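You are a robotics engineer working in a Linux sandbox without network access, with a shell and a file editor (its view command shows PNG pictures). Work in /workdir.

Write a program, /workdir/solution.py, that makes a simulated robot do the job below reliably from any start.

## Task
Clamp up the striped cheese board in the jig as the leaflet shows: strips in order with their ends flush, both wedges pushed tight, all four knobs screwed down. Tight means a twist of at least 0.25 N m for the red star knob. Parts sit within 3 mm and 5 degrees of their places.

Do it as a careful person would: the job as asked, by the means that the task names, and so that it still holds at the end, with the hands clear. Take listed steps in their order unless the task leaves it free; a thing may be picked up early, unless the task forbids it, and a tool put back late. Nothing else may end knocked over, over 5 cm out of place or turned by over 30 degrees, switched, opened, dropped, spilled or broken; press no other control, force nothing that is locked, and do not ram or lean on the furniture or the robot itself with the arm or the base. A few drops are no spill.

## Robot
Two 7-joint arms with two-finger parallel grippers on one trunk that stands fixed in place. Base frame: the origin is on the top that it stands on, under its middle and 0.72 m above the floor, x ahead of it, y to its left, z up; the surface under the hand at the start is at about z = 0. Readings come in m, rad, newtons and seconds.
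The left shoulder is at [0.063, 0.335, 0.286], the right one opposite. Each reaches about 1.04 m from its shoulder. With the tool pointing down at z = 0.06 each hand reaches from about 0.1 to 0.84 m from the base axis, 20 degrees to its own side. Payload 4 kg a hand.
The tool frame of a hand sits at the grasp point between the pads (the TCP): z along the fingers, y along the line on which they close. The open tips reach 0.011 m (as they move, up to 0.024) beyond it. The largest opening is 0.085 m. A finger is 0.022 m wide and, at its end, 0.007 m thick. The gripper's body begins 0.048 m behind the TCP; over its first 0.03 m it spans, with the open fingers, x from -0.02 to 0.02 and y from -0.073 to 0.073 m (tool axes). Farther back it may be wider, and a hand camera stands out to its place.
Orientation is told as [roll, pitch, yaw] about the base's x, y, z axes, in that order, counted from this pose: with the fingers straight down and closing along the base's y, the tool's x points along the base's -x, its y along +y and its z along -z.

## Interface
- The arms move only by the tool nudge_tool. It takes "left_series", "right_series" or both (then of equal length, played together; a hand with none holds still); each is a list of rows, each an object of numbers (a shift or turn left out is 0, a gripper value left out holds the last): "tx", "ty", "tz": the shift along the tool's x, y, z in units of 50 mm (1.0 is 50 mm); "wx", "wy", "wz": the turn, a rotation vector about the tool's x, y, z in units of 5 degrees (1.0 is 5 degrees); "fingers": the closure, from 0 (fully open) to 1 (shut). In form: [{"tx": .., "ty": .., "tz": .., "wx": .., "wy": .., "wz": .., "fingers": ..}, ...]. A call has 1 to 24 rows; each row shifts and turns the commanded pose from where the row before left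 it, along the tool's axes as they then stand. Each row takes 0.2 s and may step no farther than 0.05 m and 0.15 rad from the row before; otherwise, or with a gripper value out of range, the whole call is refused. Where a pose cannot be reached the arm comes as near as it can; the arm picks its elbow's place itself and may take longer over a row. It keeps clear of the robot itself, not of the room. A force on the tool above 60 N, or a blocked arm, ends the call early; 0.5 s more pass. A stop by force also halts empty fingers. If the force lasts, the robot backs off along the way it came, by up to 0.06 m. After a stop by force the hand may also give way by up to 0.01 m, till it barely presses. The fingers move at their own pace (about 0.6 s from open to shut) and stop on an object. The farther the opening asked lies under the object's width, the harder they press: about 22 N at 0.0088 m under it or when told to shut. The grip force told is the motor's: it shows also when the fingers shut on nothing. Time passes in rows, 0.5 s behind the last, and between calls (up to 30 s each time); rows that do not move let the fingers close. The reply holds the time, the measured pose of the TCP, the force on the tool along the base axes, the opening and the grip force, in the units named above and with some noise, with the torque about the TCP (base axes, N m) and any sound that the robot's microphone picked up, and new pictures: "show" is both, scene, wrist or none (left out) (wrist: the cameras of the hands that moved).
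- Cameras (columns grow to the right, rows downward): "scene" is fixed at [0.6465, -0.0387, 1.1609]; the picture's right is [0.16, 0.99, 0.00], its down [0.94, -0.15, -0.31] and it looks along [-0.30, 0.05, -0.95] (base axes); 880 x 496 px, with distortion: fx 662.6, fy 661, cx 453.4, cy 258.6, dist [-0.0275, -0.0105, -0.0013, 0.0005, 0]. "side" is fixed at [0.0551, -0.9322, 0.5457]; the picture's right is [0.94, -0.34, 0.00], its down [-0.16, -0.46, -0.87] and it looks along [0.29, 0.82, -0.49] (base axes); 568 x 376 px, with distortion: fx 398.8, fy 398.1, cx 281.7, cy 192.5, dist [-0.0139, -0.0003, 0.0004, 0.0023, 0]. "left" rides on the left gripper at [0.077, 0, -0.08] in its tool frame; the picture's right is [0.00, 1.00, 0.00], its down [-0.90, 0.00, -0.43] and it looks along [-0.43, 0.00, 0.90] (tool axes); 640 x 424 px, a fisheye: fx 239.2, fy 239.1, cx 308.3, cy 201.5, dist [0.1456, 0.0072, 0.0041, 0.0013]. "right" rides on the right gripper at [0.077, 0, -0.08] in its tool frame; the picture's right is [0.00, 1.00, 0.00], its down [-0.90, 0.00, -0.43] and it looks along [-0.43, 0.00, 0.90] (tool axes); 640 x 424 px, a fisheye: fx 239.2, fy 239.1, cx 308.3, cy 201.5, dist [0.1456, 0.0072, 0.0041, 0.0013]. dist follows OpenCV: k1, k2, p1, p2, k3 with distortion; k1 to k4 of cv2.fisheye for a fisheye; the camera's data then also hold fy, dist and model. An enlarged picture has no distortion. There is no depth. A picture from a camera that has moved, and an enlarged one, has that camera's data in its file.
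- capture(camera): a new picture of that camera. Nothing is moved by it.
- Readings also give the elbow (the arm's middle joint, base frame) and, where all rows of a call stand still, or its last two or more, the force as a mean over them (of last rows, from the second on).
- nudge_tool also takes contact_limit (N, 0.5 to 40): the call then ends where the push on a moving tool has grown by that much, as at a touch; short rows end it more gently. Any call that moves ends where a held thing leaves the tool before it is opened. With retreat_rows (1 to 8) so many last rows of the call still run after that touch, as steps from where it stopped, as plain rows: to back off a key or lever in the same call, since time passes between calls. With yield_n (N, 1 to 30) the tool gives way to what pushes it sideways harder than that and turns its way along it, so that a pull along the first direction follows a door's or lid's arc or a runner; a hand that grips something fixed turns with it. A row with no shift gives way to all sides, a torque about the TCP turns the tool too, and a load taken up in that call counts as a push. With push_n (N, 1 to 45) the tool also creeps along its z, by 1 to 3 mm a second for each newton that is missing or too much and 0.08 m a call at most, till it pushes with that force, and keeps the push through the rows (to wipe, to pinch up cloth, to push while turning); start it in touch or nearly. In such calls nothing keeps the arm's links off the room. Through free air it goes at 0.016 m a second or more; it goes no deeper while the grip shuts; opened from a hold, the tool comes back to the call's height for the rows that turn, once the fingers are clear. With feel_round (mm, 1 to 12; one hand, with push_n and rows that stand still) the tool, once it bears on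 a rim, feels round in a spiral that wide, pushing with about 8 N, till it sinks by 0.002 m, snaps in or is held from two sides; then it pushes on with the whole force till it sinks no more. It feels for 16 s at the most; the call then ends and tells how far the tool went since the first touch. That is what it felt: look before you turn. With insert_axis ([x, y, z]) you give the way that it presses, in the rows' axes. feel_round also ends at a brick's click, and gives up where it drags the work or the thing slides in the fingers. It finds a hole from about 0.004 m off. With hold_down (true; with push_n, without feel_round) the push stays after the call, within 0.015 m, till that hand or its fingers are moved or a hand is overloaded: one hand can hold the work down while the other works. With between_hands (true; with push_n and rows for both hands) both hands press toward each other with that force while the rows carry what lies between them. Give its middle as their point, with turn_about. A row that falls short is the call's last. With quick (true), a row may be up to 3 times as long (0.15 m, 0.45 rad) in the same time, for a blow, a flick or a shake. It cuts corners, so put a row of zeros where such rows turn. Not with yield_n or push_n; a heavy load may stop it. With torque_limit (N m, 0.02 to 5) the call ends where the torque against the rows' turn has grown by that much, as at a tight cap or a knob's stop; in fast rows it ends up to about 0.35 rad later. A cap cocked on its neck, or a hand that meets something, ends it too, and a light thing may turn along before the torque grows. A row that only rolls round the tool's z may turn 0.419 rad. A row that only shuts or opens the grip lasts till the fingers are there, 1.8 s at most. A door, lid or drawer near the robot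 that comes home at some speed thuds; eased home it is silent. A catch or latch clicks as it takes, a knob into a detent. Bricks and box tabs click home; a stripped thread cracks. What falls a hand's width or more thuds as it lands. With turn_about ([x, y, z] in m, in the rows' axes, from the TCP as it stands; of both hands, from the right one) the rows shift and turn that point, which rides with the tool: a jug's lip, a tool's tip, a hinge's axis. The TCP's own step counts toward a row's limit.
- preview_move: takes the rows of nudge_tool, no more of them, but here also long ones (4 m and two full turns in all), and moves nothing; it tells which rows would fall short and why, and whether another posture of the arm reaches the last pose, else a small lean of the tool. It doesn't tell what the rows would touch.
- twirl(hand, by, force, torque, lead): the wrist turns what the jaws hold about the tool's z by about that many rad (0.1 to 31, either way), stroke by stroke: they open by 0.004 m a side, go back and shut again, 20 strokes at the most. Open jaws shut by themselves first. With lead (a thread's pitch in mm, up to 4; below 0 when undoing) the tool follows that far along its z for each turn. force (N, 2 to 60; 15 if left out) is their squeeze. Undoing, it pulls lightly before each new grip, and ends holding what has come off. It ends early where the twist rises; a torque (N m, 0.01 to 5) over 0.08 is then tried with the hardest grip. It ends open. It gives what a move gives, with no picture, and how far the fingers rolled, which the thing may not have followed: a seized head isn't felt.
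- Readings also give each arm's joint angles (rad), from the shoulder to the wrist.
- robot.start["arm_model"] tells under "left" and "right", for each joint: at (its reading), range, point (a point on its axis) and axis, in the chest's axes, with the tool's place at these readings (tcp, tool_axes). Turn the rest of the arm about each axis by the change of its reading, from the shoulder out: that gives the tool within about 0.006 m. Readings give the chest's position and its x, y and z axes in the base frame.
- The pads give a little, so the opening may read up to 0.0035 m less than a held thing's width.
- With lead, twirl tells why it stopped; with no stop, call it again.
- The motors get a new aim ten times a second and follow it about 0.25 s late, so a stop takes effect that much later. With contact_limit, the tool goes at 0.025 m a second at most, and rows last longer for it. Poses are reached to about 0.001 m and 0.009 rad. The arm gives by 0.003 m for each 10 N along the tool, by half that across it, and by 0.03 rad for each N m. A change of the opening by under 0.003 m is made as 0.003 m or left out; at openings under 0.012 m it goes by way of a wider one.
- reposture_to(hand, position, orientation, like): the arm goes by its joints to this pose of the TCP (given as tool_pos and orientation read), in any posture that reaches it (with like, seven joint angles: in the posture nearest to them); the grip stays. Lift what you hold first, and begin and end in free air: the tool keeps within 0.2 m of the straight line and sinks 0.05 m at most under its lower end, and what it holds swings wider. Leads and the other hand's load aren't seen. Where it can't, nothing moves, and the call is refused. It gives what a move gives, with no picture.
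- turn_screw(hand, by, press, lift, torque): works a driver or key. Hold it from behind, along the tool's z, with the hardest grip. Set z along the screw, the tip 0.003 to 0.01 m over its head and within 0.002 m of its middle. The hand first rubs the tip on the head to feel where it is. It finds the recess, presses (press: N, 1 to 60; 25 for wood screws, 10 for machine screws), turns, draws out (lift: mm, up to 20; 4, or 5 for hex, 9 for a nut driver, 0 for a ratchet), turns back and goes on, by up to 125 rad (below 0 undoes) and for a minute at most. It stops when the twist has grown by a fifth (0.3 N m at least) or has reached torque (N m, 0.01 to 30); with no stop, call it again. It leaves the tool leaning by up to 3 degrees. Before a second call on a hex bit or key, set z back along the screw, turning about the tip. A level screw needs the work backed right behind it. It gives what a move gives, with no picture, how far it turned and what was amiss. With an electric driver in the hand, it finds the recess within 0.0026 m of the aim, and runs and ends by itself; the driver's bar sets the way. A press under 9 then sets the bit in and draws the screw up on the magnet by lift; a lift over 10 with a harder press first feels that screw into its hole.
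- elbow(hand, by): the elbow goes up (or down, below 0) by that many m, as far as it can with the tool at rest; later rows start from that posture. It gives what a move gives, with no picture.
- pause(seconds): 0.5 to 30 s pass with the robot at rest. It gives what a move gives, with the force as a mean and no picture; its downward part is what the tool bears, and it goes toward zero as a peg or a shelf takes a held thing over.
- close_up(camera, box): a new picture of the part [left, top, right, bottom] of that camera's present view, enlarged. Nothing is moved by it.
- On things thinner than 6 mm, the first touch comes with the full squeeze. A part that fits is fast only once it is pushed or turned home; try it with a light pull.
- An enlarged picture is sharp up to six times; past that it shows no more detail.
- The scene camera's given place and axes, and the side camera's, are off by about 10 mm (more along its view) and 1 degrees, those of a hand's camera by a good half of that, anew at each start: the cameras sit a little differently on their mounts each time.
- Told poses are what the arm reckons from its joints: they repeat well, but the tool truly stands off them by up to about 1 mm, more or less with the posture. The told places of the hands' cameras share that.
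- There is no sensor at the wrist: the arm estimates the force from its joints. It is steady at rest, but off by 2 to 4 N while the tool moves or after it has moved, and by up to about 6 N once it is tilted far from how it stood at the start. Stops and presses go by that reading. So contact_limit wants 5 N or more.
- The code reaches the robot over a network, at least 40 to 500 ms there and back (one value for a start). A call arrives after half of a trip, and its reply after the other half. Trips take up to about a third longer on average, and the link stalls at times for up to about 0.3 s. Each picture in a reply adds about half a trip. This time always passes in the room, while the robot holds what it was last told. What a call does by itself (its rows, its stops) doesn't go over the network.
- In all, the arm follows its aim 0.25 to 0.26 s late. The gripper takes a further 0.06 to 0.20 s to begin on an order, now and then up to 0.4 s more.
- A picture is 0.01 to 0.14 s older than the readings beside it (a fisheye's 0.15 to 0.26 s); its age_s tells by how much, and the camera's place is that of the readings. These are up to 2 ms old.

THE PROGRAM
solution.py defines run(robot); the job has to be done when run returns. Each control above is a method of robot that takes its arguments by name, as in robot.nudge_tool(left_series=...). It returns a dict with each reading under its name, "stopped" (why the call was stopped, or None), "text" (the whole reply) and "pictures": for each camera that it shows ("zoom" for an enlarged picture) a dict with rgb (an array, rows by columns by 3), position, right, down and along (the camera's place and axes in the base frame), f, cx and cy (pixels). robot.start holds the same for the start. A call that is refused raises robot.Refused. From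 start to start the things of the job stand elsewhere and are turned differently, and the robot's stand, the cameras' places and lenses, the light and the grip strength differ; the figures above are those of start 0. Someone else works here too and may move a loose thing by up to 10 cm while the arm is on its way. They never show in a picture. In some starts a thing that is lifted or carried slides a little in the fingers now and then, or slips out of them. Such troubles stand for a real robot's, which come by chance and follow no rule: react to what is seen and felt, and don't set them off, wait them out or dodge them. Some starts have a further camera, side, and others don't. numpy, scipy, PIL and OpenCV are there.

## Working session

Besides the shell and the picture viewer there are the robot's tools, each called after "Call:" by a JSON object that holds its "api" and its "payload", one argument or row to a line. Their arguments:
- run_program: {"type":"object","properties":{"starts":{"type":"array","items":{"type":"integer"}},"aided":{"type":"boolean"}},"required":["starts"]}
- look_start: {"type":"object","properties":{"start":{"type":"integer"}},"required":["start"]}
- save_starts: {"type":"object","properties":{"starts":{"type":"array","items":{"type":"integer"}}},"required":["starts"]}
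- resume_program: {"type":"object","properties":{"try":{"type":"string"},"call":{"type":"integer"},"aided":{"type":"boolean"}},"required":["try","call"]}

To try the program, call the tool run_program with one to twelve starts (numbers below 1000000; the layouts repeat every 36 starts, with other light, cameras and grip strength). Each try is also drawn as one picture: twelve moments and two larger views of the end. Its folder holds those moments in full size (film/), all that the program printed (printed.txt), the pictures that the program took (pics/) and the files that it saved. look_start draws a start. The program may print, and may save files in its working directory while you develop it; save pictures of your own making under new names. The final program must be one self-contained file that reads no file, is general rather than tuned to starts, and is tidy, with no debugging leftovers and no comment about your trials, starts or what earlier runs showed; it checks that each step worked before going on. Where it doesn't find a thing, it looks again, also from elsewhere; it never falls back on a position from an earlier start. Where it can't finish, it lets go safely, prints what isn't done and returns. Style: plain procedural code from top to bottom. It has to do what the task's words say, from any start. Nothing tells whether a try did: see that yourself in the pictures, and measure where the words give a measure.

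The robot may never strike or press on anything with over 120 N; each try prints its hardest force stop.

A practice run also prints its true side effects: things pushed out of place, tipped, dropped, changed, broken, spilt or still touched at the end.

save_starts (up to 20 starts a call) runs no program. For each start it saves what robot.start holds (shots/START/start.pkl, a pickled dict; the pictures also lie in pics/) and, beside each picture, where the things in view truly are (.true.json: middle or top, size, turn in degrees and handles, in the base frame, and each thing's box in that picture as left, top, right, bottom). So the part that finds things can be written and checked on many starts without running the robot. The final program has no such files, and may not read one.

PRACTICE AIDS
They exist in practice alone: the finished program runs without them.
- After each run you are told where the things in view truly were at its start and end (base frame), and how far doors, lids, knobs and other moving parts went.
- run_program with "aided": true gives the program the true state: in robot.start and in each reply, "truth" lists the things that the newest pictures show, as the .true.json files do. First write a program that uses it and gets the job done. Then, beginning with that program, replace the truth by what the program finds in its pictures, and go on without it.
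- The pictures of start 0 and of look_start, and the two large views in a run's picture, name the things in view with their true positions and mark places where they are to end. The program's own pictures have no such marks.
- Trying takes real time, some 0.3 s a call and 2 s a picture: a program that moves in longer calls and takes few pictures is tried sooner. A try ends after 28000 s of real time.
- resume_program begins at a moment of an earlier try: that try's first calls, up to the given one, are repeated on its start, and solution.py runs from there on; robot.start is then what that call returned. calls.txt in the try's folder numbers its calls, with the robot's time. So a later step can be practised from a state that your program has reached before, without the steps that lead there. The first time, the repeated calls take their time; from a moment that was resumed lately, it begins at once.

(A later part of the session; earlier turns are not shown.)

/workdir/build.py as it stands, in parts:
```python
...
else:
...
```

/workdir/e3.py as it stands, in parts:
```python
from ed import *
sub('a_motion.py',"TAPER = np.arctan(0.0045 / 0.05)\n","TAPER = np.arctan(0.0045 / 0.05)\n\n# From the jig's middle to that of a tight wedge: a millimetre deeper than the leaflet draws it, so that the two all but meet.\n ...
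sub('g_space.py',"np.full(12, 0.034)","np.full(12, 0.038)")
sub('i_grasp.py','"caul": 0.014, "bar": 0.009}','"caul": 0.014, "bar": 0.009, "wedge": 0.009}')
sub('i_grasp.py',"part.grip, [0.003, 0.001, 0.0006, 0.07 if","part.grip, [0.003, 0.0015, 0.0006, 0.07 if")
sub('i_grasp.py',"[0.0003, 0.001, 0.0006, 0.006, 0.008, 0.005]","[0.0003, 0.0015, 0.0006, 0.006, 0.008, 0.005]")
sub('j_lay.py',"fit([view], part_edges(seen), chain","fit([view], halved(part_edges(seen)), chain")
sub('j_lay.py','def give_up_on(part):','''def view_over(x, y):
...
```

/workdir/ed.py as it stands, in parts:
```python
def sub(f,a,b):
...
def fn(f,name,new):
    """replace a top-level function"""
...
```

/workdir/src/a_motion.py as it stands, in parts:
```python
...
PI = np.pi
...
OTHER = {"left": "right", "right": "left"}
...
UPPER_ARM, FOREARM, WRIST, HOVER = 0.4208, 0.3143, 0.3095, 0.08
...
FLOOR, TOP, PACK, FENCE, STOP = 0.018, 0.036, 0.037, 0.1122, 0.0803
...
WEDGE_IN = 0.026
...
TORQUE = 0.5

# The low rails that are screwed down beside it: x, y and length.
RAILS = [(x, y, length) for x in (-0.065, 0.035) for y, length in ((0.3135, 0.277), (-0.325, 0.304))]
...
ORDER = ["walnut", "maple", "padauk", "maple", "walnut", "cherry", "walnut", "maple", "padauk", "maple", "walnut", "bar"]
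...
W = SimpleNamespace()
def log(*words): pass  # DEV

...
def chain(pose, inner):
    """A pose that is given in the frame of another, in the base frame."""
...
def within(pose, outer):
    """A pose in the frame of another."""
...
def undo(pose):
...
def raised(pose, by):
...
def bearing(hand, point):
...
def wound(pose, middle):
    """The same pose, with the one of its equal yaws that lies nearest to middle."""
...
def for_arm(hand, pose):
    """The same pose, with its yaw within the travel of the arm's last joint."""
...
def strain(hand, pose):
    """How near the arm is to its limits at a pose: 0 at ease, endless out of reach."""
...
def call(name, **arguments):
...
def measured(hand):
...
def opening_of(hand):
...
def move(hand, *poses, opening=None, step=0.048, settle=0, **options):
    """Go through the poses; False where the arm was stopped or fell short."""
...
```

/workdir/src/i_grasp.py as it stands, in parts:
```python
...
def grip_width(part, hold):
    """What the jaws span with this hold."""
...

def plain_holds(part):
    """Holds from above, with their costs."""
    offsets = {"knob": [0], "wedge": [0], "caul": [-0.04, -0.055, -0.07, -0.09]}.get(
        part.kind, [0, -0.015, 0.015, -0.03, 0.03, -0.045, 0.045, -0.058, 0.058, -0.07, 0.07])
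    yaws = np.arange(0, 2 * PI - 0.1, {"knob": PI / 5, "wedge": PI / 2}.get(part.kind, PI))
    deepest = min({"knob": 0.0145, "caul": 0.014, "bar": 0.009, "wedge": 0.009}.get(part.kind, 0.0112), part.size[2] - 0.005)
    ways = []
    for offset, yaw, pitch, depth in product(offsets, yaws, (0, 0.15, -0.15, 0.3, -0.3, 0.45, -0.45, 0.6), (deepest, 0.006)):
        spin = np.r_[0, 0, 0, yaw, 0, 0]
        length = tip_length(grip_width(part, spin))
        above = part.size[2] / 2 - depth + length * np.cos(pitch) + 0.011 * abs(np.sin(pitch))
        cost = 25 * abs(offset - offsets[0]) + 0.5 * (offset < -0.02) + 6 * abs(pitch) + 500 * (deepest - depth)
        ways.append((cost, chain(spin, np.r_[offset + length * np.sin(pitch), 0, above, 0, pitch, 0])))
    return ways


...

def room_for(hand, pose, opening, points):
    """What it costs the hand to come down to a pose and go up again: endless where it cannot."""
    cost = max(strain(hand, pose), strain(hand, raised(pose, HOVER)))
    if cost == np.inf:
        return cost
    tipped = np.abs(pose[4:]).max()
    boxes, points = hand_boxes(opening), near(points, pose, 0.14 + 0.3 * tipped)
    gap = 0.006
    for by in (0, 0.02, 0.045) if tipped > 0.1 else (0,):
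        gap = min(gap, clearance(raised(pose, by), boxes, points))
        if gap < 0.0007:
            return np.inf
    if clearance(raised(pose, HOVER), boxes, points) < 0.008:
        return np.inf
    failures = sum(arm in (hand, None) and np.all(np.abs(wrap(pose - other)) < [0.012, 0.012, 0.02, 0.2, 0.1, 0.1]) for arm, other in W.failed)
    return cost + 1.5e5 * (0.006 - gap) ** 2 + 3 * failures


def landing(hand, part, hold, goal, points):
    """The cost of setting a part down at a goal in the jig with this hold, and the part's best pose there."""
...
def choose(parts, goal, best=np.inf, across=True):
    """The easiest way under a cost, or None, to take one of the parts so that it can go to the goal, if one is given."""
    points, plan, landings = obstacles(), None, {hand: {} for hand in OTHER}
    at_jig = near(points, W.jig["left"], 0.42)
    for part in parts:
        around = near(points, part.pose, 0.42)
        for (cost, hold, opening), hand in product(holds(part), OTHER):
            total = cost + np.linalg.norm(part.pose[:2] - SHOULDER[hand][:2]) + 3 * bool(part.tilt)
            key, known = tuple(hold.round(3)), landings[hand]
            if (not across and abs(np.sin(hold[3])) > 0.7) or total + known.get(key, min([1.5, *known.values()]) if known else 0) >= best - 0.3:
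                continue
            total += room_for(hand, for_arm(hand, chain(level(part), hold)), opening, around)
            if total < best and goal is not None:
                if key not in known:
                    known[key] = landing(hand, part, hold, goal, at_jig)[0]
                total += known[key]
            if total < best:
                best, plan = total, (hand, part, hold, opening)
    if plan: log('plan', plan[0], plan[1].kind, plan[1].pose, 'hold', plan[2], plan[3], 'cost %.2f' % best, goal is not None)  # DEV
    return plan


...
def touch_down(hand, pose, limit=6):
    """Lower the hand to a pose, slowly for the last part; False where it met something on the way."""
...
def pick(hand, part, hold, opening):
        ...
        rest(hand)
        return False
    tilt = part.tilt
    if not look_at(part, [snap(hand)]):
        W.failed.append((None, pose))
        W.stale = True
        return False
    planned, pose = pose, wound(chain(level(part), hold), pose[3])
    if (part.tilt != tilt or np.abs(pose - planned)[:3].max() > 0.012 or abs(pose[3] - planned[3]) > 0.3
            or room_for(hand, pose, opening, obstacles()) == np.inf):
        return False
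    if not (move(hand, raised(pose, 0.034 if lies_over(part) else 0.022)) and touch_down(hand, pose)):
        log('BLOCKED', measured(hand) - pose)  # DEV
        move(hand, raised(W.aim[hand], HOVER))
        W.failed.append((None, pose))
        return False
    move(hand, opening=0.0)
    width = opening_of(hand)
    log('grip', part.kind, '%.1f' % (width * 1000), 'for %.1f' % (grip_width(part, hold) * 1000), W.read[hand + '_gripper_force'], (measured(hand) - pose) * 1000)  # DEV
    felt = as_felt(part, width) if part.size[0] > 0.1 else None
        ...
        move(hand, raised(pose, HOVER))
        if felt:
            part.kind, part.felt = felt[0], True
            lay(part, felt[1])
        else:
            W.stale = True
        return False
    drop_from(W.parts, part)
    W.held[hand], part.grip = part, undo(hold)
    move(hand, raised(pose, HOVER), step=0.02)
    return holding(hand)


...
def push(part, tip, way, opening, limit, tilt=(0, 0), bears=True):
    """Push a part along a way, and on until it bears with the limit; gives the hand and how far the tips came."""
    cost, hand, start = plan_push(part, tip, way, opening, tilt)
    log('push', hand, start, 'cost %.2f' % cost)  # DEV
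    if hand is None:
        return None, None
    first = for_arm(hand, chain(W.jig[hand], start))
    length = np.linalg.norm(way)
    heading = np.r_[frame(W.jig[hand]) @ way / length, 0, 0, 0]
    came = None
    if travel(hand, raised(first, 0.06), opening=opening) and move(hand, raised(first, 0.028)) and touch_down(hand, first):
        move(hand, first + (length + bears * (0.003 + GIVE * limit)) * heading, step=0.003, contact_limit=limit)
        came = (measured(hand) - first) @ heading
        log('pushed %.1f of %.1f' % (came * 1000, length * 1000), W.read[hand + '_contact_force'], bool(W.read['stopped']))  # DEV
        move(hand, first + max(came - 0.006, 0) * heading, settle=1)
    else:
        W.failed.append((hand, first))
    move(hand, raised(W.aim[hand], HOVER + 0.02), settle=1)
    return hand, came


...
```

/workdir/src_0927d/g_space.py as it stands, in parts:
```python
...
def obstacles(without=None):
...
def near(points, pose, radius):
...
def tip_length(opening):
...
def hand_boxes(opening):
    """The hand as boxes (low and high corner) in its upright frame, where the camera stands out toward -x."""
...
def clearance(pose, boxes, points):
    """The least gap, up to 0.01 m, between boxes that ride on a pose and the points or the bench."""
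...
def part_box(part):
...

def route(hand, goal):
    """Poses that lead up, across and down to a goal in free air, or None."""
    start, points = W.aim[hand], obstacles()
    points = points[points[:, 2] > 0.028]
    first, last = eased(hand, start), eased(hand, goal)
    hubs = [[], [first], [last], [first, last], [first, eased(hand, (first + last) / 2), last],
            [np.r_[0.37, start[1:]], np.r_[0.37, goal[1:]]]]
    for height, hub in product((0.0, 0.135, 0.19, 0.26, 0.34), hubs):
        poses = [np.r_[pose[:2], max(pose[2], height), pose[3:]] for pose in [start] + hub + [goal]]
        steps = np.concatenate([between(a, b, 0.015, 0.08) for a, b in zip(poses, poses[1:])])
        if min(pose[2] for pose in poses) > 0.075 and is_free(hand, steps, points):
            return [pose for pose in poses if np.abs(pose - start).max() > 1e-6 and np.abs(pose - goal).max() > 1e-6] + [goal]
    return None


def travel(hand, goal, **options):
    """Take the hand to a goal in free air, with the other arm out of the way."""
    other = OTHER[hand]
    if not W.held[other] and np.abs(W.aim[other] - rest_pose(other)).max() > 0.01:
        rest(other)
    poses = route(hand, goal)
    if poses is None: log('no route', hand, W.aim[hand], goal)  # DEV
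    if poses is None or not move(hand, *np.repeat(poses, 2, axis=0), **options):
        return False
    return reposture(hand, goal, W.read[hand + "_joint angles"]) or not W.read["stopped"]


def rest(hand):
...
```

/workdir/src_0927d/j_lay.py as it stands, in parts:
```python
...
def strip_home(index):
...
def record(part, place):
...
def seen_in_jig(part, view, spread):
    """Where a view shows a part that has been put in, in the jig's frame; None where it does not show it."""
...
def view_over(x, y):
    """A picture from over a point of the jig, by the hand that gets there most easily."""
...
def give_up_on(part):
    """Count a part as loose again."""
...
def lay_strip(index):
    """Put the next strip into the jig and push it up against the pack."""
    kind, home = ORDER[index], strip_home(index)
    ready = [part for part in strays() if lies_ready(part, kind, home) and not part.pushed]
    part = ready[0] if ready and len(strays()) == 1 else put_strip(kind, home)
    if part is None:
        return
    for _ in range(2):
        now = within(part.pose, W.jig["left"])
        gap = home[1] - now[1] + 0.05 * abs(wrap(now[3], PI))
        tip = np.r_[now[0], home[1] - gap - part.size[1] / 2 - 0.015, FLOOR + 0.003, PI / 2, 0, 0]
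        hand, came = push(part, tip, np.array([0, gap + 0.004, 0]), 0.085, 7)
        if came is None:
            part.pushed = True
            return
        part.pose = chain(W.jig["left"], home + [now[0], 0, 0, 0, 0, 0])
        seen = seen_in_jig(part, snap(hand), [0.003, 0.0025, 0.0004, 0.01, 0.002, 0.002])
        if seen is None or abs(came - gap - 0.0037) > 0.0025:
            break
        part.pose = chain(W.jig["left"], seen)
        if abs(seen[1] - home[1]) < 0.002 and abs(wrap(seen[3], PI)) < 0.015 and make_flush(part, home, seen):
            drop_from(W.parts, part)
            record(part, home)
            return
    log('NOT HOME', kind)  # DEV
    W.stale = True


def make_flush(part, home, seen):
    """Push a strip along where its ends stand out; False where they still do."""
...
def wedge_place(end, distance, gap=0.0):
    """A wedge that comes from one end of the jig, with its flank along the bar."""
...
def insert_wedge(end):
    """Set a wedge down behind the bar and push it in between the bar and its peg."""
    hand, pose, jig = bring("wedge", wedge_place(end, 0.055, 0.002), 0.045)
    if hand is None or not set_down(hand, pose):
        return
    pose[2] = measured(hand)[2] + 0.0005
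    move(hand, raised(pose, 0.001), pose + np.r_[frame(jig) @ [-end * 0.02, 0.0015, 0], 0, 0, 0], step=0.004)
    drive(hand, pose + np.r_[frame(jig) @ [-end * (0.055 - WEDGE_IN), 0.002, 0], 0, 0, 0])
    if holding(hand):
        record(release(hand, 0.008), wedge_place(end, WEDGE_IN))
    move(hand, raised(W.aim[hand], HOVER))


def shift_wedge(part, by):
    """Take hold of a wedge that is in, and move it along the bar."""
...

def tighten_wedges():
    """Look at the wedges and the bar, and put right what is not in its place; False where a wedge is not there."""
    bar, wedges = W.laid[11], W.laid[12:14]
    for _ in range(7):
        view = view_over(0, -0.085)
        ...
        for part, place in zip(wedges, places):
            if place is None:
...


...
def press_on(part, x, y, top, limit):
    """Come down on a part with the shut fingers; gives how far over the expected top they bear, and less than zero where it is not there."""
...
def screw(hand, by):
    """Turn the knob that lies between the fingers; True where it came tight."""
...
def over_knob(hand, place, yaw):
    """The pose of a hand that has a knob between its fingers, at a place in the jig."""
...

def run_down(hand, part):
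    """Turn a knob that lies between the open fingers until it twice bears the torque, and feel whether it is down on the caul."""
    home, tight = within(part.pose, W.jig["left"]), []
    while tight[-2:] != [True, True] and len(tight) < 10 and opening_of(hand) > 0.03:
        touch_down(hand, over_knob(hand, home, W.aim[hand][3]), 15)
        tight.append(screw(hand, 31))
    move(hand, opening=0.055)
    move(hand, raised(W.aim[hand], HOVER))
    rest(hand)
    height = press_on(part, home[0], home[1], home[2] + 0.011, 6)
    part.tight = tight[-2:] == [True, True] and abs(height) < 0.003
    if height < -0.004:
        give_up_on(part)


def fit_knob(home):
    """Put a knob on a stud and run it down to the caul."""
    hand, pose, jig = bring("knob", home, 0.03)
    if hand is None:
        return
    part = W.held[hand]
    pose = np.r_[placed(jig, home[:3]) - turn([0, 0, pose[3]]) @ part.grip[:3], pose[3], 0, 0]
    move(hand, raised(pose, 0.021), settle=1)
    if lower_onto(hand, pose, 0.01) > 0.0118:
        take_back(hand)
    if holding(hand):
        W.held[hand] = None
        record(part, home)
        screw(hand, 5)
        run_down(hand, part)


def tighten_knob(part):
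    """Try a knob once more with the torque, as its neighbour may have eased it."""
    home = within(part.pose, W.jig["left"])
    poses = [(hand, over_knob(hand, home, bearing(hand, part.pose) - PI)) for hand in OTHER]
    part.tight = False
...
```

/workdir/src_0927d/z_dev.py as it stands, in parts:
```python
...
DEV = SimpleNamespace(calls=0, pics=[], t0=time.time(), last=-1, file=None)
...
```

```bash
cd /workdir && cat > e.py <<'EOF'
from ed import *
# rolled holds
fn('i_grasp.py','plain_holds','''
def rolled(hold, angle):
    """The hold with the hand tipped sideways about the middle of its pads."""
    return chain(hold, np.r_[0, -0.02 * np.sin(angle), 0.02 * (np.cos(angle) - 1), 0, 0, angle])


def plain_holds(part):
    """Holds from above, with their costs."""
    offsets = {"knob": [0], "wedge": [0], "caul": [-0.04, -0.055, -0.07, -0.09]}.get(
        part.kind, [0, -0.015, 0.015, -0.03, 0.03, -0.045, 0.045, -0.058, 0.058, -0.07, 0.07])
    yaws = np.arange(0, 2 * PI - 0.1, {"knob": PI / 5, "wedge": PI / 2}.get(part.kind, PI))
    deepest = min({"knob": 0.0145, "caul": 0.014, "bar": 0.009, "wedge": 0.009}.get(part.kind, 0.0112), part.size[2] - 0.005)
    ways = []
    for offset, yaw, pitch, depth in product(offsets, yaws, (0, 0.15, -0.15, 0.3, -0.3, 0.45, -0.45, 0.6), (deepest, 0.006)):
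        spin = np.r_[0, 0, 0, yaw, 0, 0]
        length = tip_length(grip_width(part, spin))
        above = part.size[2] / 2 - depth + length * np.cos(pitch) + 0.011 * abs(np.sin(pitch))
        cost = 25 * abs(offset - offsets[0]) + 0.5 * (offset < -0.02) + 6 * abs(pitch) + 500 * (deepest - depth)
        hold = chain(spin, np.r_[offset + length * np.sin(pitch), 0, above, 0, pitch, 0])
        rolls = (0, 0.1, -0.1, 0.2, -0.2) if depth == deepest and abs(pitch) < 0.2 else (0,)
        ways += [(cost + 25 * abs(angle), rolled(hold, angle)) for angle in rolls]
    return ways
''')
sub('i_grasp.py','known[key] = landing(hand, part, hold, goal, at_jig)[0]','known[key] = landing(hand, part, rolled(hold, -hold[5]), goal, at_jig)[0]')
sub('i_grasp.py','W.held[hand], part.grip = part, undo(hold)','W.held[hand], part.grip = part, undo(rolled(hold, -hold[5]))')
sub('i_grasp.py','def room_for(hand, pose, opening, points):','def room_for(hand, pose, opening, points, margin=0.008):')
sub('i_grasp.py','boxes, points) < 0.008:','boxes, points) < margin:')
sub('i_grasp.py','''    if (part.tilt != tilt or np.abs(pose - planned)[:3].max() > 0.012 or abs(pose[3] - planned[3]) > 0.3
            or room_for(hand, pose, opening, obstacles()) == np.inf):
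        return False
''','''    if part.tilt != tilt or np.abs(pose - planned)[:3].max() > 0.012 or abs(pose[3] - planned[3]) > 0.3:
        return False
    if room_for(hand, pose, opening, obstacles(), 0.003) == np.inf:
        W.failed.append((hand, planned))
        return False
''')
# travel with changing fingers
fn('g_space.py','is_free','''
def is_free(hand, poses, points, opening):
    """Whether the hand, with what it holds, can pass through these poses while its fingers go to an opening."""
    half, held = max(opening, opening_of(hand)) / 2 + 0.008, W.held[hand]
    boxes = np.r_[hand_boxes(opening), [[[-0.011, -half, -tip_length(min(opening, opening_of(hand)))], [0.011, half, 0.0]]]]
    for pose in poses:
        around = near(points, pose, 0.3)
        if strain(hand, pose) == np.inf or clearance(pose, boxes, around) < 0.006:
            return False
        if held and clearance(chain(pose, held.grip), part_box(held), around) < 0.006:
            return False
    return True
''')
sub('g_space.py','def route(hand, goal):','def route(hand, goal, opening=None):')
sub('g_space.py','is_free(hand, steps, points):','is_free(hand, steps, points, opening_of(hand) if opening is None else opening):')
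sub('g_space.py','def travel(hand, goal, **options):','def travel(hand, goal, opening=None):')
sub('g_space.py','''    poses = route(hand, goal)
    if poses is None: log''','''    poses = route(hand, goal, opening)
    if poses is None: log''')
sub('g_space.py','axis=0), **options):','axis=0), opening=opening):')
sub('i_grasp.py','travel(hand, raised(first, 0.06), opening=opening)','travel(hand, raised(first, HOVER), opening=opening)')
# wedges
sub('j_lay.py','[-end * 0.02, 0.0015, 0]','[-end * 0.02, 0.0005, 0]')
sub('j_lay.py','[-end * (0.055 - WEDGE_IN), 0.002, 0]','[-end * (0.055 - WEDGE_IN), 0.0008, 0]')
fn('j_lay.py','tighten_wedges','''
def standing_out(view, indices):
    """The places of these strips as a view shows them, by their numbers."""
    places = {i: seen_in_jig(W.laid[i], view, [0.003 + 0.002 * (ORDER[i] == "bar"), 0.001, 0.0004, 0.004, 0.002, 0.002]) for i in indices}
    return {i: place for i, place in places.items() if place is not None}


def tighten_wedges():
    """Look at the wedges and the pack, and put right what is not in its place."""
    wedges = W.laid[12:14]
    for tries in range(12):
        view = view_over(0, -0.085)
        places = [seen_in_jig(part, view, [0.003, 0.001, 0.0005, 0.02, 0.005, 0.005]) for part in wedges]
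        for part, place in zip(wedges, places):
            if place is None:
                give_up_on(part)
                return
            part.pose = chain(W.jig["left"], wedge_place(np.sign(place[0]), abs(place[0])))
        errors = [np.copysign(WEDGE_IN, place[0]) - place[0] for place in places]
        worst, slack = np.argmax(np.abs(errors)), 0.001 * (tries > 5)
        if abs(errors[worst]) > 0.0009 + slack:
            shift_wedge(wedges[worst], errors[worst])
            continue
        strips = standing_out(view, range(7, 12))
        if all(abs(place[0]) < 0.0016 + slack for place in strips.values()):
            strips = standing_out(view_over(0, 0.045), range(7))
        if all(abs(place[0]) < 0.0016 + slack for place in strips.values()):
            return
        index = max(strips, key=lambda i: abs(strips[i][0]))
        make_flush(W.laid[index], strip_home(index), strips[index])
    raise RuntimeError("the pack does not come tight and flush")
''')
sub('j_lay.py','def standing_out(','def pack_places(')
s=open('/workdir/src/j_lay.py').read().replace('standing_out','pack_places');open('/workdir/src/j_lay.py','w').write(s)
# knobs
fn('j_lay.py','screw','''
def roll(hand, angle, step, opening, **options):
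    """Set the fingers, then turn the hand about its own axis, clockwise seen from above; False where it was stopped."""
    count = int(np.ceil(abs(angle) / step - 1e-6))
    rows = [{"fingers": 1 - opening / 0.085}] + [{"wz": float(np.degrees(angle) / 5 / count)} for _ in range(count)]
    stopped = call("nudge_tool", **{hand + "_series": rows}, **options)["stopped"]
    W.aim[hand] = measured(hand) if stopped else W.aim[hand] - [0, 0, 0, angle, 0, 0]
    log('roll %.2f' % angle, stopped and stopped[:40], within(measured(hand), W.jig[hand]) * 1000, opening_of(hand), W.read[hand + '_contact_force'], W.read[hand + '_ft_torque'], W.read[hand + '_joint angles'][2::4])  # DEV
    return not stopped


def twist_at_rest(hand):
    return call("nudge_tool", **{hand + "_series": [{}, {}, {}]})[hand + "_ft_torque"][2]
''')
fn('j_lay.py','run_down','''
def run_down(hand, part):
    home = within(part.pose, W.jig["left"])
    start = over_knob(hand, home, bearing(hand, part.pose) - PI + 2 * LOBE / 2)
    move(hand, opening=0.055)
    move(hand, np.r_[W.aim[hand][:3], start[3:]])
    touch_down(hand, start, 15)
    for i in range(24):
        fast = i < 12
        going = roll(hand, LOBE * (1 + fast), 0.419 if fast else 0.1, 0.0, torque_limit=0.25)
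        if not going:
            log('held', twist_at_rest(hand))
        roll(hand, W.aim[hand][3] - start[3], 0.419, 0.055)
        if not going:
            break
    for k in range(3):
        log('zero', twist_at_rest(hand))
        move(hand, opening=0.0)
        log('grip', twist_at_rest(hand), opening_of(hand))
        for j in range(10):
            roll(hand, 0.06, 0.06, 0.0)
            twist = twist_at_rest(hand)
            log('twist', twist)
            if abs(twist) > 0.6:
                break
        move(hand, opening=0.055)
    move(hand, raised(W.aim[hand], HOVER))
    rest(hand)
    height = press_on(part, home[0], home[1], home[2] + 0.011, 6)
    part.tight = abs(height) < 0.003
    if height < -0.004:
        give_up_on(part)
''')
sub('j_lay.py','''        screw(hand, 5)
''','''        call("twirl", hand=hand, by=3, force=15, torque=TORQUE, lead=1.25)
        W.aim[hand] = for_arm(hand, measured(hand))
''')
sub('j_lay.py','0.01) > 0.0118:','0.01) > 0.0128:')
sub('a_motion.py','''# The low rails''','''# From one lobe of a knob to the next.
LOBE = 2 * PI / 5

# The low rails''')
EOF
python e.py && python build.py 17 runs/033_start38/state_510.pkl runs/020_start34/state_452.pkl && python t20.py | sort -n | grep "^6 \|^12 \|NONE"
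```

```text
1968 lines
6 (0.35, 0.02, 0) ['walnut(0.20,-0.53) 1.21', 'wedge(0.20,-0.25) 1.50', 'wedge(0.70,-0.26) 1.54']
12 (0.354, 0.42, 0) ['walnut(0.23,0.72) 0.42', 'maple(0.16,0.04) 0.31', 'padauk(0.48,0.70) 0.56', 'maple(0.65,0.05) 0.65', 'walnut(0.32,0.86) 0.58', 'walnut(0.22,0.61) 0.51', 'maple(0.32,0.80) 0.53', 'maple(0.32,0.66) 0.78', 'bar(0.19,-0.08) 0.44', 'wedge(0.68,0.15) 4.13']
```

Call:
{"api": "resume_program", "payload": {
  "try": "033_start38",
  "call": 510
}}

```text
start 38: the program ran to its end; ended at 937 s after 107 calls; force stops 0; side effects: none; picture: runs/034_start38/film.png
truly, at the start (base frame, m): walnut strip middle [0.253, 0.355, 0.014], turned -81.0 degrees; maple strip middle [0.272, -0.163, 0.015], turned 86.0 degrees; padauk strip middle [0.336, 0.31, 0.016], turned -89.0 degrees; maple strip middle [0.469, -0.463, 0.01], turned 179.0 degrees; walnut strip middle [0.467, 0.417, 0.01], turned -165.0 degrees; cherry strip middle [0.342, -0.213, 0.016], turned -92.0 degrees; walnut strip middle [0.327, 0.216, 0.016], turned -98.0 degrees; maple strip middle [0.33, 0.422, 0.016], turned -88.0 degrees; padauk strip middle [0.315, -0.456, 0.014], turned -102.0 degrees; maple strip middle [0.346, 0.269, 0.016], turned -92.0 degrees; walnut strip middle [0.255, -0.28, 0.014], turned -90.0 degrees; pressure bar middle [0.341, -0.377, 0.015], turned -71.0 degrees; yellow wedge middle [0.62, -0.344, 0.016], turned -160.0 degrees; clamping caul middle [0.496, 0.008, 0.012], turned -91.0 degrees; yellow wedge middle [0.604, -0.237, 0.016], turned -166.0 degrees; clamping caul middle [0.524, -0.339, 0.012], turned -85.0 degrees
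truly, at the end (base frame, m): walnut strip middle [0.348, -0.035, 0.028], turned -90.0 degrees; maple strip middle [0.348, -0.02, 0.028], turned -90.0 degrees; padauk strip middle [0.348, -0.006, 0.028], turned -90.0 degrees; maple strip middle [0.348, 0.11, 0.028], turned -90.0 degrees; walnut strip middle [0.348, 0.067, 0.028], turned -90.0 degrees; cherry strip middle [0.348, 0.045, 0.028], turned 90.0 degrees; walnut strip middle [0.348, 0.125, 0.028], turned -90.0 degrees; maple strip middle [0.348, 0.008, 0.028], turned -90.0 degrees; padauk strip middle [0.348, 0.096, 0.028], turned -90.0 degrees; maple strip middle [0.348, 0.082, 0.028], turned -90.0 degrees; walnut strip middle [0.348, 0.023, 0.028], turned -90.0 degrees; pressure bar middle [0.347, -0.051, 0.027], turned -90.0 degrees; yellow wedge middle [0.322, -0.068, 0.034], turned -84.0 degrees; clamping caul middle [0.283, 0.021, 0.049], turned -90.0 degrees; yellow wedge middle [0.374, -0.068, 0.034], turned 85.0 degrees; clamping caul middle [0.414, 0.02, 0.049], turned 90.0 degrees
resumed /033_start38/state_510.pkl 1.7
Not done: knob 2, knob 3, knob 4, tightening knob 1
time 937 real 1038 2 surveys
```

```bash
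cd /workdir; grep -v "look\|lies\|settled\|plan" runs/034_start38/log.txt | cut -c1-200 | awk '/twist/ {printf "  TW %s\n",$4; next} {print}' | cut -c1-190
```

```text
510 787s == CHECKPOINT 16 real 844 [0.04 0.05]
516 796s grip knob 36.4 for 36.5 19.2 [-0.264 -0.178 -0.288 -2.439 -0.     2.   ]
520 801s in hand knob [-1.6 -0.6  1.3 23.9 40.  -1. ] 0.58 [-2.7 -0.6  2.4 26.3 62.2 -2.6] 0.62
520 801s jig in view [ 0.266 -0.004 -0.293 -0.057 -0.008 -0.026] 0.48
522 804s onto [ 0.4 -0.8  8.4  2.2  4.  -2. ] [-0.2, 0.0, 1.4]
525 817s move ended left None [ 0.416  0.156  0.098 -2.353  0.     0.   ] [ 0.414  0.156  0.098 -1.686 -0.002  0.002] [-0.197, 1.655, -2.056, 1.96, 1.461, 2.049, 3.06]
527 819s roll 2.51 None [   64.8   134.7    97.9 -1697.6    -2.      7. ] 0.0364 [5.1, 0.2, 0.8] [0.05, -0.13, 0.04] [-2.054, 3.067]
528 822s roll -2.51 None [ 63.4 134.3  98.6 819.4  -9.   -2. ] 0.0549 [-0.3, -1.0, 1.3] [-0.01, -0.04, -0.14] [-0.719, 1.288]
529 827s STOP nudge_tool stopped in row 7 (left hand): the torque grew by the amount asked; the commanded pose is now the measured one []
529 827s roll 2.51 stopped in row 7 (left hand): the torque [   64.7   137.4    97.6 -1437.6     7.      5. ] 0.0364 [-0.2, -0.6, 1.2] [0.0, -0.16, -0.06] [-1.883, 2.85]
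530 828s held -0.05
531 830s roll 0.92 None [   62.6   136.8    98.1 -1706.6     9.      8. ] 0.0549 [-0.1, 1.1, 0.1] [-0.03, -0.06, -0.14] [-2.047, 3.063]
532 831s zero -0.15
534 833s grip -0.09 0.0356
535 834s roll 0.06 None [   65.7   136.4    99.1 -1699.6     9.     19. ] 0.0356 [10.0, 0.4, 0.0] [-0.12, -0.27, -0.04] [-2.047, 3.061]
  TW -0.07
537 836s roll 0.06 None [   65.7   136.5    99.1 -1700.6     9.     21. ] 0.0356 [13.3, -0.2, 0.0] [-0.14, -0.18, -0.04] [-2.047, 3.061]
  TW -0.07
539 839s roll 0.06 None [   65.7   136.5    99.1 -1707.6     7.     21. ] 0.0356 [13.1, -0.6, 0.2] [-0.05, -0.29, -0.07] [-2.047, 3.07]
  TW -0.09
541 841s roll 0.06 None [   65.7   136.5    99.  -1707.6     7.     21. ] 0.0356 [16.3, 0.9, 0.2] [-0.12, -0.26, -0.09] [-2.047, 3.07]
  TW -0.11
543 843s roll 0.06 None [   65.6   136.5    99.  -1713.6    16.     26. ] 0.0356 [19.4, -0.3, 0.2] [-0.07, -0.19, -0.06] [-2.042, 3.068]
  TW -0.07
545 845s roll 0.06 None [   65.5   136.5    98.8 -1716.6    15.     31. ] 0.0356 [22.5, -0.9, 0.3] [-0.12, -0.22, -0.04] [-2.042, 3.068]
  TW -0.05
547 847s roll 0.06 None [   65.5   136.5    98.8 -1714.6    17.     33. ] 0.0356 [25.4, 0.3, 0.2] [-0.15, -0.26, -0.03] [-2.04, 3.065]
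  TW -0.02
549 849s roll 0.06 None [   65.5   136.5    98.7 -1723.6    17.     37. ] 0.0356 [25.6, 0.6, 0.1] [-0.18, -0.22, -0.06] [-2.04, 3.074]
  TW -0.08
551 851s roll 0.06 None [   65.4   136.5    98.7 -1723.6    19.     37. ] 0.0356 [28.8, -0.5, 0.1] [-0.15, -0.36, -0.14] [-2.039, 3.07]
  TW -0.08
553 853s roll 0.06 None [   65.3   136.5    98.6 -1728.6    22.     40. ] 0.0356 [32.0, 1.0, 0.1] [-0.22, -0.32, -0.03] [-2.037, 3.074]
  TW -0.09
556 857s zero -0.06
558 860s grip -0.07 0.0356
559 861s roll 0.06 None [   65.7   136.4    98.7 -1728.6    23.     40. ] 0.0356 [-0.1, 0.4, 0.2] [-0.04, 0.06, -0.09] [-2.033, 3.075]
  TW -0.09
561 863s roll 0.06 None [   65.7   136.4    98.7 -1728.6    23.     40. ] 0.0356 [0.0, 0.4, 0.4] [-0.03, 0.05, -0.12] [-2.033, 3.075]
  TW -0.12
563 865s roll 0.06 None [   65.7   136.4    98.7 -1730.6    23.     40. ] 0.0356 [0.0, 0.4, 0.3] [-0.03, 0.06, -0.12] [-2.033, 3.075]
  TW -0.12
565 867s roll 0.06 None [   65.7   136.4    98.6 -1730.6    23.     40. ] 0.0356 [0.0, 0.6, 0.4] [-0.03, 0.07, -0.12] [-2.033, 3.077]
  TW -0.11
567 869s roll 0.06 None [   65.7   136.4    98.6 -1730.6    22.     42. ] 0.0356 [0.0, 0.5, 0.3] [-0.03, 0.05, -0.12] [-2.032, 3.075]
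  TW -0.12
569 871s roll 0.06 None [   65.7   136.5    98.6 -1730.6    23.     42. ] 0.0356 [0.1, 0.5, 0.3] [-0.02, 0.04, -0.1] [-2.032, 3.075]
  TW -0.12
571 873s roll 0.06 None [   65.7   136.5    98.6 -1730.6    23.     40. ] 0.0356 [0.2, 0.6, 0.2] [-0.02, 0.06, -0.12] [-2.032, 3.075]
  TW -0.11
573 875s roll 0.06 None [   65.7   136.5    98.6 -1730.6    23.     42. ] 0.0356 [0.2, 0.6, 0.2] [-0.01, 0.06, -0.14] [-2.032, 3.075]
  TW -0.13
575 878s roll 0.06 None [   65.7   136.5    98.6 -1730.6    23.     42. ] 0.0356 [0.1, 0.6, 0.4] [-0.01, 0.05, -0.13] [-2.032, 3.075]
  TW -0.14
577 880s roll 0.06 None [   65.7   136.5    98.6 -1730.6    23.     42. ] 0.0356 [0.2, 0.6, 0.3] [0.0, 0.04, -0.12] [-2.032, 3.075]
  TW -0.12
580 883s zero -0.1
582 886s grip -0.14 0.0356
583 887s roll 0.06 None [   65.7   136.5    98.7 -1730.6    23.     42. ] 0.0356 [0.0, 0.6, 0.4] [-0.08, 0.07, -0.15] [-2.032, 3.075]
  TW -0.17
585 889s roll 0.06 None [   65.7   136.5    98.7 -1730.6    23.     42. ] 0.0356 [0.1, 0.5, 0.4] [-0.1, 0.08, -0.19] [-2.032, 3.075]
  TW -0.18
587 891s roll 0.06 None [   65.7   136.5    98.7 -1730.6    23.     42. ] 0.0356 [0.1, 0.5, 0.3] [-0.1, 0.07, -0.18] [-2.032, 3.075]
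  TW -0.17
589 893s roll 0.06 None [   65.7   136.4    98.7 -1730.6    23.     42. ] 0.0356 [-0.1, 0.6, 0.2] [-0.11, 0.04, -0.13] [-2.032, 3.075]
  TW -0.17
591 895s roll 0.06 None [   65.7   136.4    98.7 -1730.6    23.     42. ] 0.0356 [-0.1, 0.4, 0.3] [-0.12, 0.04, -0.17] [-2.032, 3.075]
  TW -0.18
593 897s roll 0.06 None [   65.7   136.4    98.7 -1730.6    23.     44. ] 0.0356 [0.0, 0.4, 0.2] [-0.12, 0.0, -0.15] [-2.032, 3.075]
  TW -0.17
595 899s roll 0.06 None [   65.7   136.4    98.7 -1730.6    23.     44. ] 0.0356 [0.0, 0.4, 0.2] [-0.13, 0.04, -0.16] [-2.032, 3.075]
  TW -0.19
597 902s roll 0.06 None [   65.7   136.4    98.7 -1730.6    23.     44. ] 0.0356 [0.0, 0.4, 0.1] [-0.13, -0.01, -0.14] [-2.032, 3.075]
  TW -0.19
599 904s roll 0.06 None [   65.7   136.4    98.7 -1730.6    23.     44. ] 0.0356 [-0.1, 0.3, 0.2] [-0.14, 0.0, -0.18] [-2.032, 3.075]
  TW -0.19
601 906s roll 0.06 None [   65.7   136.4    98.7 -1730.6    23.     44. ] 0.0356 [0.0, 0.2, 0.2] [-0.13, 0.02, -0.19] [-2.032, 3.075]
  TW -0.16
604 909s move ended left None [ 0.414  0.159  0.178 -4.153  0.007  0.005] [ 0.409  0.157  0.178 -1.719  0.023  0.049] [-0.188, 1.443, -2.107, 1.904, 1.299, 2.049, 3.058]
605 910s move ended left None [ 0.338  0.567  0.33  -2.442  0.     0.   ] [ 0.409  0.157  0.178 -1.719  0.021  0.048] [-0.188, 1.443, -2.107, 1.904, 1.299, 2.049, 3.058]
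606 919s push left [ 0.066  0.136  0.151  3.142 -0.     0.   ] cost 1.12
611 929s pushed 37.1 of 44.0 [0.2, 0.3, 2.0] True
613 932s == CHECKPOINT 17 real 1033 [-0.49  0.05]
```

```bash
cd /workdir && cat > e.py <<'EOF'
from ed import *
fn('j_lay.py','run_down','''
def run_down(hand, part):
    home = within(part.pose, W.jig["left"])
    start = W.aim[hand][3] + LOBE
    roll(hand, LOBE, 0.2, 0.0)
    roll(hand, -2 * LOBE, 0.419, 0.055)
    roll(hand, 2 * LOBE, 0.419, 0.0)
    roll(hand, -2 * LOBE, 0.419, 0.055)
    touch_down(hand, over_knob(hand, home, start), 15)
    for i in range(24):
        fast = i < 11
        going = roll(hand, LOBE * (1 + fast), 0.419 if fast else 0.1, 0.0, torque_limit=0.4 if fast else 0.3)
        if not going or not fast:
            log('held', twist_at_rest(hand))
        roll(hand, W.aim[hand][3] - start, 0.419, 0.055)
        if not going:
            break
    for k in range(3):
        roll(hand, 0.2, 0.06, 0.055)
        log('zero', twist_at_rest(hand))
        move(hand, opening=0.0)
        log('grip', twist_at_rest(hand), opening_of(hand))
        for j in range(10):
            roll(hand, 0.06, 0.06, 0.0)
            twist = twist_at_rest(hand)
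            log('twist', twist)
            if abs(twist) > 0.6:
                break
    move(hand, opening=0.055)
    move(hand, raised(W.aim[hand], HOVER))
    rest(hand)
    height = press_on(part, home[0], home[1], home[2] + 0.011, 6)
    part.tight = abs(height) < 0.003
    if height < -0.004:
        give_up_on(part)
''')
sub('j_lay.py','''        call("twirl", hand=hand, by=3, force=15, torque=TORQUE, lead=1.25)
        W.aim[hand] = for_arm(hand, measured(hand))
''','')
EOF
python e.py && python build.py 17 runs/033_start38/state_510.pkl runs/020_start34/state_452.pkl
```

```text
1969 lines
```

Call:
{"api": "resume_program", "payload": {
  "try": "033_start38",
  "call": 510
}}

```text
start 38: the program ran to its end; ended at 1034 s after 144 calls; force stops 0; side effects: none; picture: runs/035_start38/film.png
truly, at the start (base frame, m): walnut strip middle [0.253, 0.355, 0.014], turned -81.0 degrees; maple strip middle [0.272, -0.163, 0.015], turned 86.0 degrees; padauk strip middle [0.336, 0.31, 0.016], turned -89.0 degrees; maple strip middle [0.469, -0.463, 0.01], turned 179.0 degrees; walnut strip middle [0.467, 0.417, 0.01], turned -165.0 degrees; cherry strip middle [0.342, -0.213, 0.016], turned -92.0 degrees; walnut strip middle [0.327, 0.216, 0.016], turned -98.0 degrees; maple strip middle [0.33, 0.422, 0.016], turned -88.0 degrees; padauk strip middle [0.315, -0.456, 0.014], turned -102.0 degrees; maple strip middle [0.346, 0.269, 0.016], turned -92.0 degrees; walnut strip middle [0.255, -0.28, 0.014], turned -90.0 degrees; pressure bar middle [0.341, -0.377, 0.015], turned -71.0 degrees; yellow wedge middle [0.62, -0.344, 0.016], turned -160.0 degrees; clamping caul middle [0.496, 0.008, 0.012], turned -91.0 degrees; yellow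 wedge middle [0.604, -0.237, 0.016], turned -166.0 degrees; clamping caul middle [0.524, -0.339, 0.012], turned -85.0 degrees
truly, at the end (base frame, m): walnut strip middle [0.348, -0.035, 0.028], turned -90.0 degrees; maple strip middle [0.348, -0.02, 0.028], turned -90.0 degrees; padauk strip middle [0.348, -0.006, 0.028], turned -90.0 degrees; maple strip middle [0.348, 0.11, 0.028], turned -90.0 degrees; walnut strip middle [0.348, 0.067, 0.028], turned -90.0 degrees; cherry strip middle [0.347, 0.045, 0.028], turned 90.0 degrees; walnut strip middle [0.348, 0.125, 0.028], turned -90.0 degrees; maple strip middle [0.348, 0.008, 0.028], turned -90.0 degrees; padauk strip middle [0.348, 0.096, 0.028], turned -90.0 degrees; maple strip middle [0.348, 0.082, 0.028], turned -90.0 degrees; walnut strip middle [0.348, 0.023, 0.028], turned -90.0 degrees; pressure bar middle [0.347, -0.051, 0.027], turned -90.0 degrees; yellow wedge middle [0.322, -0.068, 0.034], turned -84.0 degrees; clamping caul middle [0.283, 0.021, 0.049], turned -90.0 degrees; yellow wedge middle [0.374, -0.068, 0.034], turned 85.0 degrees; clamping caul middle [0.414, 0.02, 0.049], turned 90.0 degrees
resumed /033_start38/state_510.pkl 1.6
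Not done: knob 2, knob 3, knob 4
time 1034 real 416 2 surveys
```

```bash
cd /workdir; cat > kl.sh <<'EOF'
grep -v "look\|lies\|settled\|plan\|roll -\|STOP nudge_tool stopped in row" runs/$1/log.txt | sed 's/  */ /g' | cut -c1-150 | awk '/roll 0.06/ {w=$12" "$8; next} /twist/ {printf "%s(%s) ",$4,w; next} {print}'
EOF
sh kl.sh 035_start38
```

```text
510 787s == CHECKPOINT 16 real 1 [0.04 0.05]
516 796s grip knob 36.4 for 36.5 20.0 [-0.177 -0.256 -0.589 1.685 -2. 2. ]
520 801s in hand knob [-1.5 -0.7 1.5 1.6 42.5 0.1] 0.58 [-2.7 -0.8 2.7 9.1 63.4 -0.8] 0.61
520 801s jig in view [ 0.285 -0.079 -0.253 -0.372 -0.038 -0. ] 0.46
522 804s onto [ 0.3 -0.6 8.3 -0.8 3. 0. ] [-0.1, -0.1, 1.5]
523 806s roll 1.26 None [ 66. 135.9 98.1 1250.4 2. -2. ] 0.0364 [1.9, -1.0, -1.5] [-0.03, -0.04, 0.06] [-0.654, 0.932]
525 812s roll 2.51 None [ 65.6 135.2 97.5 1252.4 -3. -5. ] 0.0364 [1.2, -2.2, 1.4] [-0.11, -0.33, 0.08] [-0.653, 0.916]
528 819s roll 2.51 None [ 65.3 134.4 91.6 1250.4 -0. -5. ] 0.036 [0.5, -4.0, 0.2] [0.0, 0.05, -0.02] [-0.66, 0.895]
530 824s roll 2.51 None [ 65.7 134.8 91.7 1249.4 -0. -3. ] 0.036 [-1.2, -2.1, 0.9] [-0.08, -0.19, -0.16] [-0.674, 0.89]
532 830s roll 2.51 None [ 65.4 134.7 91.5 1250.4 1. -3. ] 0.036 [-0.8, -2.6, 0.3] [-0.13, -0.14, -0.09] [-0.665, 0.895]
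534 837s roll 2.51 None [ 65.6 134.4 91. 1247.4 -2. -4. ] 0.036 [-0.6, -3.2, 1.2] [-0.22, -0.24, -0.13] [-0.66, 0.899]
536 842s roll 2.51 None [ 65.5 133.9 91.1 1250.4 -0. -7. ] 0.036 [-1.4, -3.8, 0.4] [0.02, -0.21, -0.03] [-0.665, 0.888]
538 848s roll 2.51 None [ 65.4 134.6 91.5 1250.4 -2. -5. ] 0.036 [-2.3, -2.9, 0.4] [-0.07, -0.28, 0.01] [-0.665, 0.887]
540 853s roll 2.51 None [ 65.5 134.1 91.4 1250.4 -2. -5. ] 0.036 [-1.2, -3.5, 1.3] [-0.2, -0.37, -0.06] [-0.665, 0.888]
542 859s roll 2.51 None [ 65.6 134.3 91.2 1248.4 -0. -3. ] 0.036 [-0.9, -3.1, 0.3] [-0.31, -0.27, -0.02] [-0.663, 0.895]
544 864s roll 2.51 None [ 65.9 134.9 91.2 1250.4 3. -3. ] 0.036 [-1.5, -1.5, 0.7] [-0.13, -0.18, -0.02] [-0.665, 0.901]
546 870s roll 2.51 None [ 65.8 134.7 91.5 1243.4 -2. -5. ] 0.036 [-1.9, -2.8, 1.4] [-0.16, -0.25, -0.12] [-0.672, 0.892]
548 876s roll 2.51 None [ 65.5 134.1 91.2 1248.4 4. -5. ] 0.036 [-1.6, -2.2, 0.4] [-0.32, -0.12, -0.13] [-0.667, 0.895]
550 882s roll 1.26 None [ 66.4 135. 91.9 2510.4 2. -2. ] 0.036 [1.2, -3.7, 1.4] [0.17, -0.07, -0.08] [0.759, 0.764]
551 884s held -0.1
553 889s roll 1.26 None [ 66.9 134.8 91.9 2507.4 4. 0. ] 0.036 [1.8, -1.8, 1.5] [-0.25, -0.11, -0.15] [1.035, 0.974]
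554 890s held -0.13
556 897s roll 1.26 None [ 66.2 135.2 91.6 2509.4 -0. -2. ] 0.036 [-0.4, -3.8, 0.7] [0.02, -0.08, 0.11] [1.136, 1.037]
557 898s held 0.08
559 904s roll 1.26 None [ 66.6 135.1 91.7 2508.4 3. 1. ] 0.036 [1.7, -2.7, -0.9] [-0.2, -0.18, -0.08] [1.26, 1.126]
560 905s held -0.11
562 911s roll 1.26 None [ 66.4 134.9 91.7 2508.4 -0. -2. ] 0.036 [-1.2, -2.4, 1.9] [-0.21, -0.14, 0.06] [1.464, 1.244]
563 912s held -0.01
565 917s roll 1.26 stopped in row 4 (left hand): the torque [ 65.8 135.7 92.4 -2698.6 3. 0. ] 0.036 [-0.2, -0.4, 1.8] [0.05, 0.04, -0.25] [1.623, 0.25
566 918s held -0.15
568 921s roll 0.20 None [ 65.9 135.7 92.2 -2711.6 -0. 0. ] 0.0549 [0.7, -0.9, 0.0] [0.08, 0.15, -0.01] [1.616, 0.264]
569 922s zero -0.02
571 925s grip 0.09 0.036
0.11(0. 135.9) 0.02(0. 135.8) 0.16(0. 135.6) 0.24(0. 135.) 0.11(4. 135.3) 0.18(0. 135.) 0.12(4. 134.8) 0.07(-2. 134.2) 0.19(0. 134.) 0.32(2. 134.) 592 950s roll 0.20 None [ 66. 135.7 92.2 2774.4 4. -4. ] 0.0556 [-1.4, -0.4, 0.4] [-0.04, -0.23, -0.16] [1.518, 1.009]
593 951s zero -0.15
595 953s grip -0.18 0.0364
-0.04(-2. 135.) -0.06(2. 135.1) -0.14(-3. 135.2) 0.0(0. 135.3) -0.12(-3. 135.7) -0.07(-5. 135.7) -0.01(-7. 135.7) 0.25(-5. 135.8) 0.26(-5. 136.) 0.27(-2. 135.7) 616 978s roll 0.20 None [ 66.2 136. 92.2 1975.4 2. -3. ] 0.0553 [-1.1, -0.5, 0.3] [-0.01, -0.16, -0.12] [1.393, 1.742]
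617 979s zero -0.13
619 982s grip -0.15 0.0364
-0.07(0. 135.1) 0.1(5. 134.5) 0.01(-2. 134.5) -0.09(2. 134.3) 0.08(2. 134.8) 0.31(2. 134.5) 0.21(2. 134.5) 0.12(0. 135.4) 0.24(-2. 135.8) 0.15(2. 135.2) 643 1015s push left [ 0.066 0.136 0.151 3.142 -0. 0. ] cost 1.12
648 1025s pushed 43.5 of 44.0 [0.1, 0.4, 0.8] True
650 1027s == CHECKPOINT 17 real 409 [-0.48 0.05]
```

```bash
cd /workdir && cat > e.py <<'EOF'
from ed import *
fn('j_lay.py','roll','''
def roll(hand, angle, opening, **options):
    """Set the fingers, then turn the hand quickly about its own axis, clockwise seen from above; False where it was stopped."""
    count = int(abs(angle) / 0.419) + 1
    rows = [{"fingers": 1 - opening / 0.085}] + [{"wz": float(np.degrees(angle) / 5 / count)} for _ in range(count)]
    stopped = call("nudge_tool", **{hand + "_series": rows}, **options)["stopped"]
    W.aim[hand] = measured(hand) if stopped else W.aim[hand] - [0, 0, 0, angle, 0, 0]
    if stopped: log('roll %.2f' % angle, stopped and stopped[:40], within(measured(hand), W.jig[hand]) * 1000, opening_of(hand), W.read[hand + '_contact_force'], W.read[hand + '_ft_torque'], W.read[hand + '_joint angles'][2::4])  # DEV
    return not stopped
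''')
fn('j_lay.py','twist_at_rest','''
def spin(hand, strokes):
    """Turn a knob that runs freely, by two lobes a stroke."""
    yaw = W.aim[hand][3]
    for _ in range(strokes):
        free = roll(hand, 2 * LOBE, 0.0, torque_limit=TORQUE)
        roll(hand, W.aim[hand][3] - yaw, 0.055)
        if not free:
            break


def screw(hand):
    """Turn a knob by one lobe with the hardest grip; True where it bears the torque, or all that the grip can give."""
    stopped = call("twirl", hand=hand, by=LOBE, force=60, torque=TORQUE)["stopped"] or ""
    W.aim[hand] = wound(measured(hand), bearing(hand, measured(hand)) - PI - W.read[hand + "_joint angles"][6])
    log('twirl', [l[:70] for l in W.read['text'].splitlines() if l.startswith(('fingers r', 'strokes', 'stopped'))], within(W.aim[hand], W.jig[hand])[:3] * 1000, W.aim[hand][3].round(2), opening_of(hand), W.read[hand + '_joint angles'][2::4])  # DEV
    return "twist" in stopped or "slip" in stopped
''')
fn('j_lay.py','run_down','''
def run_down(hand, part):
    """Turn a knob that lies between the open fingers down to the caul and tight, and feel how high it then stands."""
    home, tight = within(part.pose, W.jig["left"]), []
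    start = over_knob(hand, home, W.aim[hand][3])
    touch_down(hand, start, 15)
    spin(hand, int((part.height - 0.0005) / (0.4 * PITCH)))
    while tight[-2:] != [True, True] and len(tight) < 10 and opening_of(hand) > 0.03:
        tight.append(screw(hand))
        move(hand, start, opening=0.055)
    move(hand, raised(W.aim[hand], HOVER), opening=0.055)
    rest(hand)
    part.height = min(press_on(part, home[0], home[1], home[2] + 0.011, 6), THREAD)
    part.tight = any(tight[-3:]) and abs(part.height) < 0.003
    if part.height < -0.004:
        give_up_on(part)
''')
sub('j_lay.py','''        record(part, home)
        run_down(hand, part)
''','''        record(part, home)
        roll(hand, LOBE, 0.0)
        roll(hand, -2 * LOBE, 0.055)
        spin(hand, 1)
        part.height = THREAD - 0.6 * PITCH
        run_down(hand, part)
''')
sub('j_lay.py','bearing(hand, part.pose) - PI)) for hand in OTHER]','bearing(hand, part.pose) - PI + LOBE)) for hand in OTHER]')
sub('a_motion.py','''# From one lobe of a knob to the next.
LOBE = 2 * PI / 5
''','''# A knob's turn from one lobe to the next, its thread's pitch, and how far it runs down the stud.
LOBE, PITCH, THREAD = 2 * PI / 5, 0.00125, 0.0075
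''')
EOF
python e.py && python build.py 18 runs/033_start38/state_510.pkl runs/020_start34/state_452.pkl
```

```text
1968 lines
```

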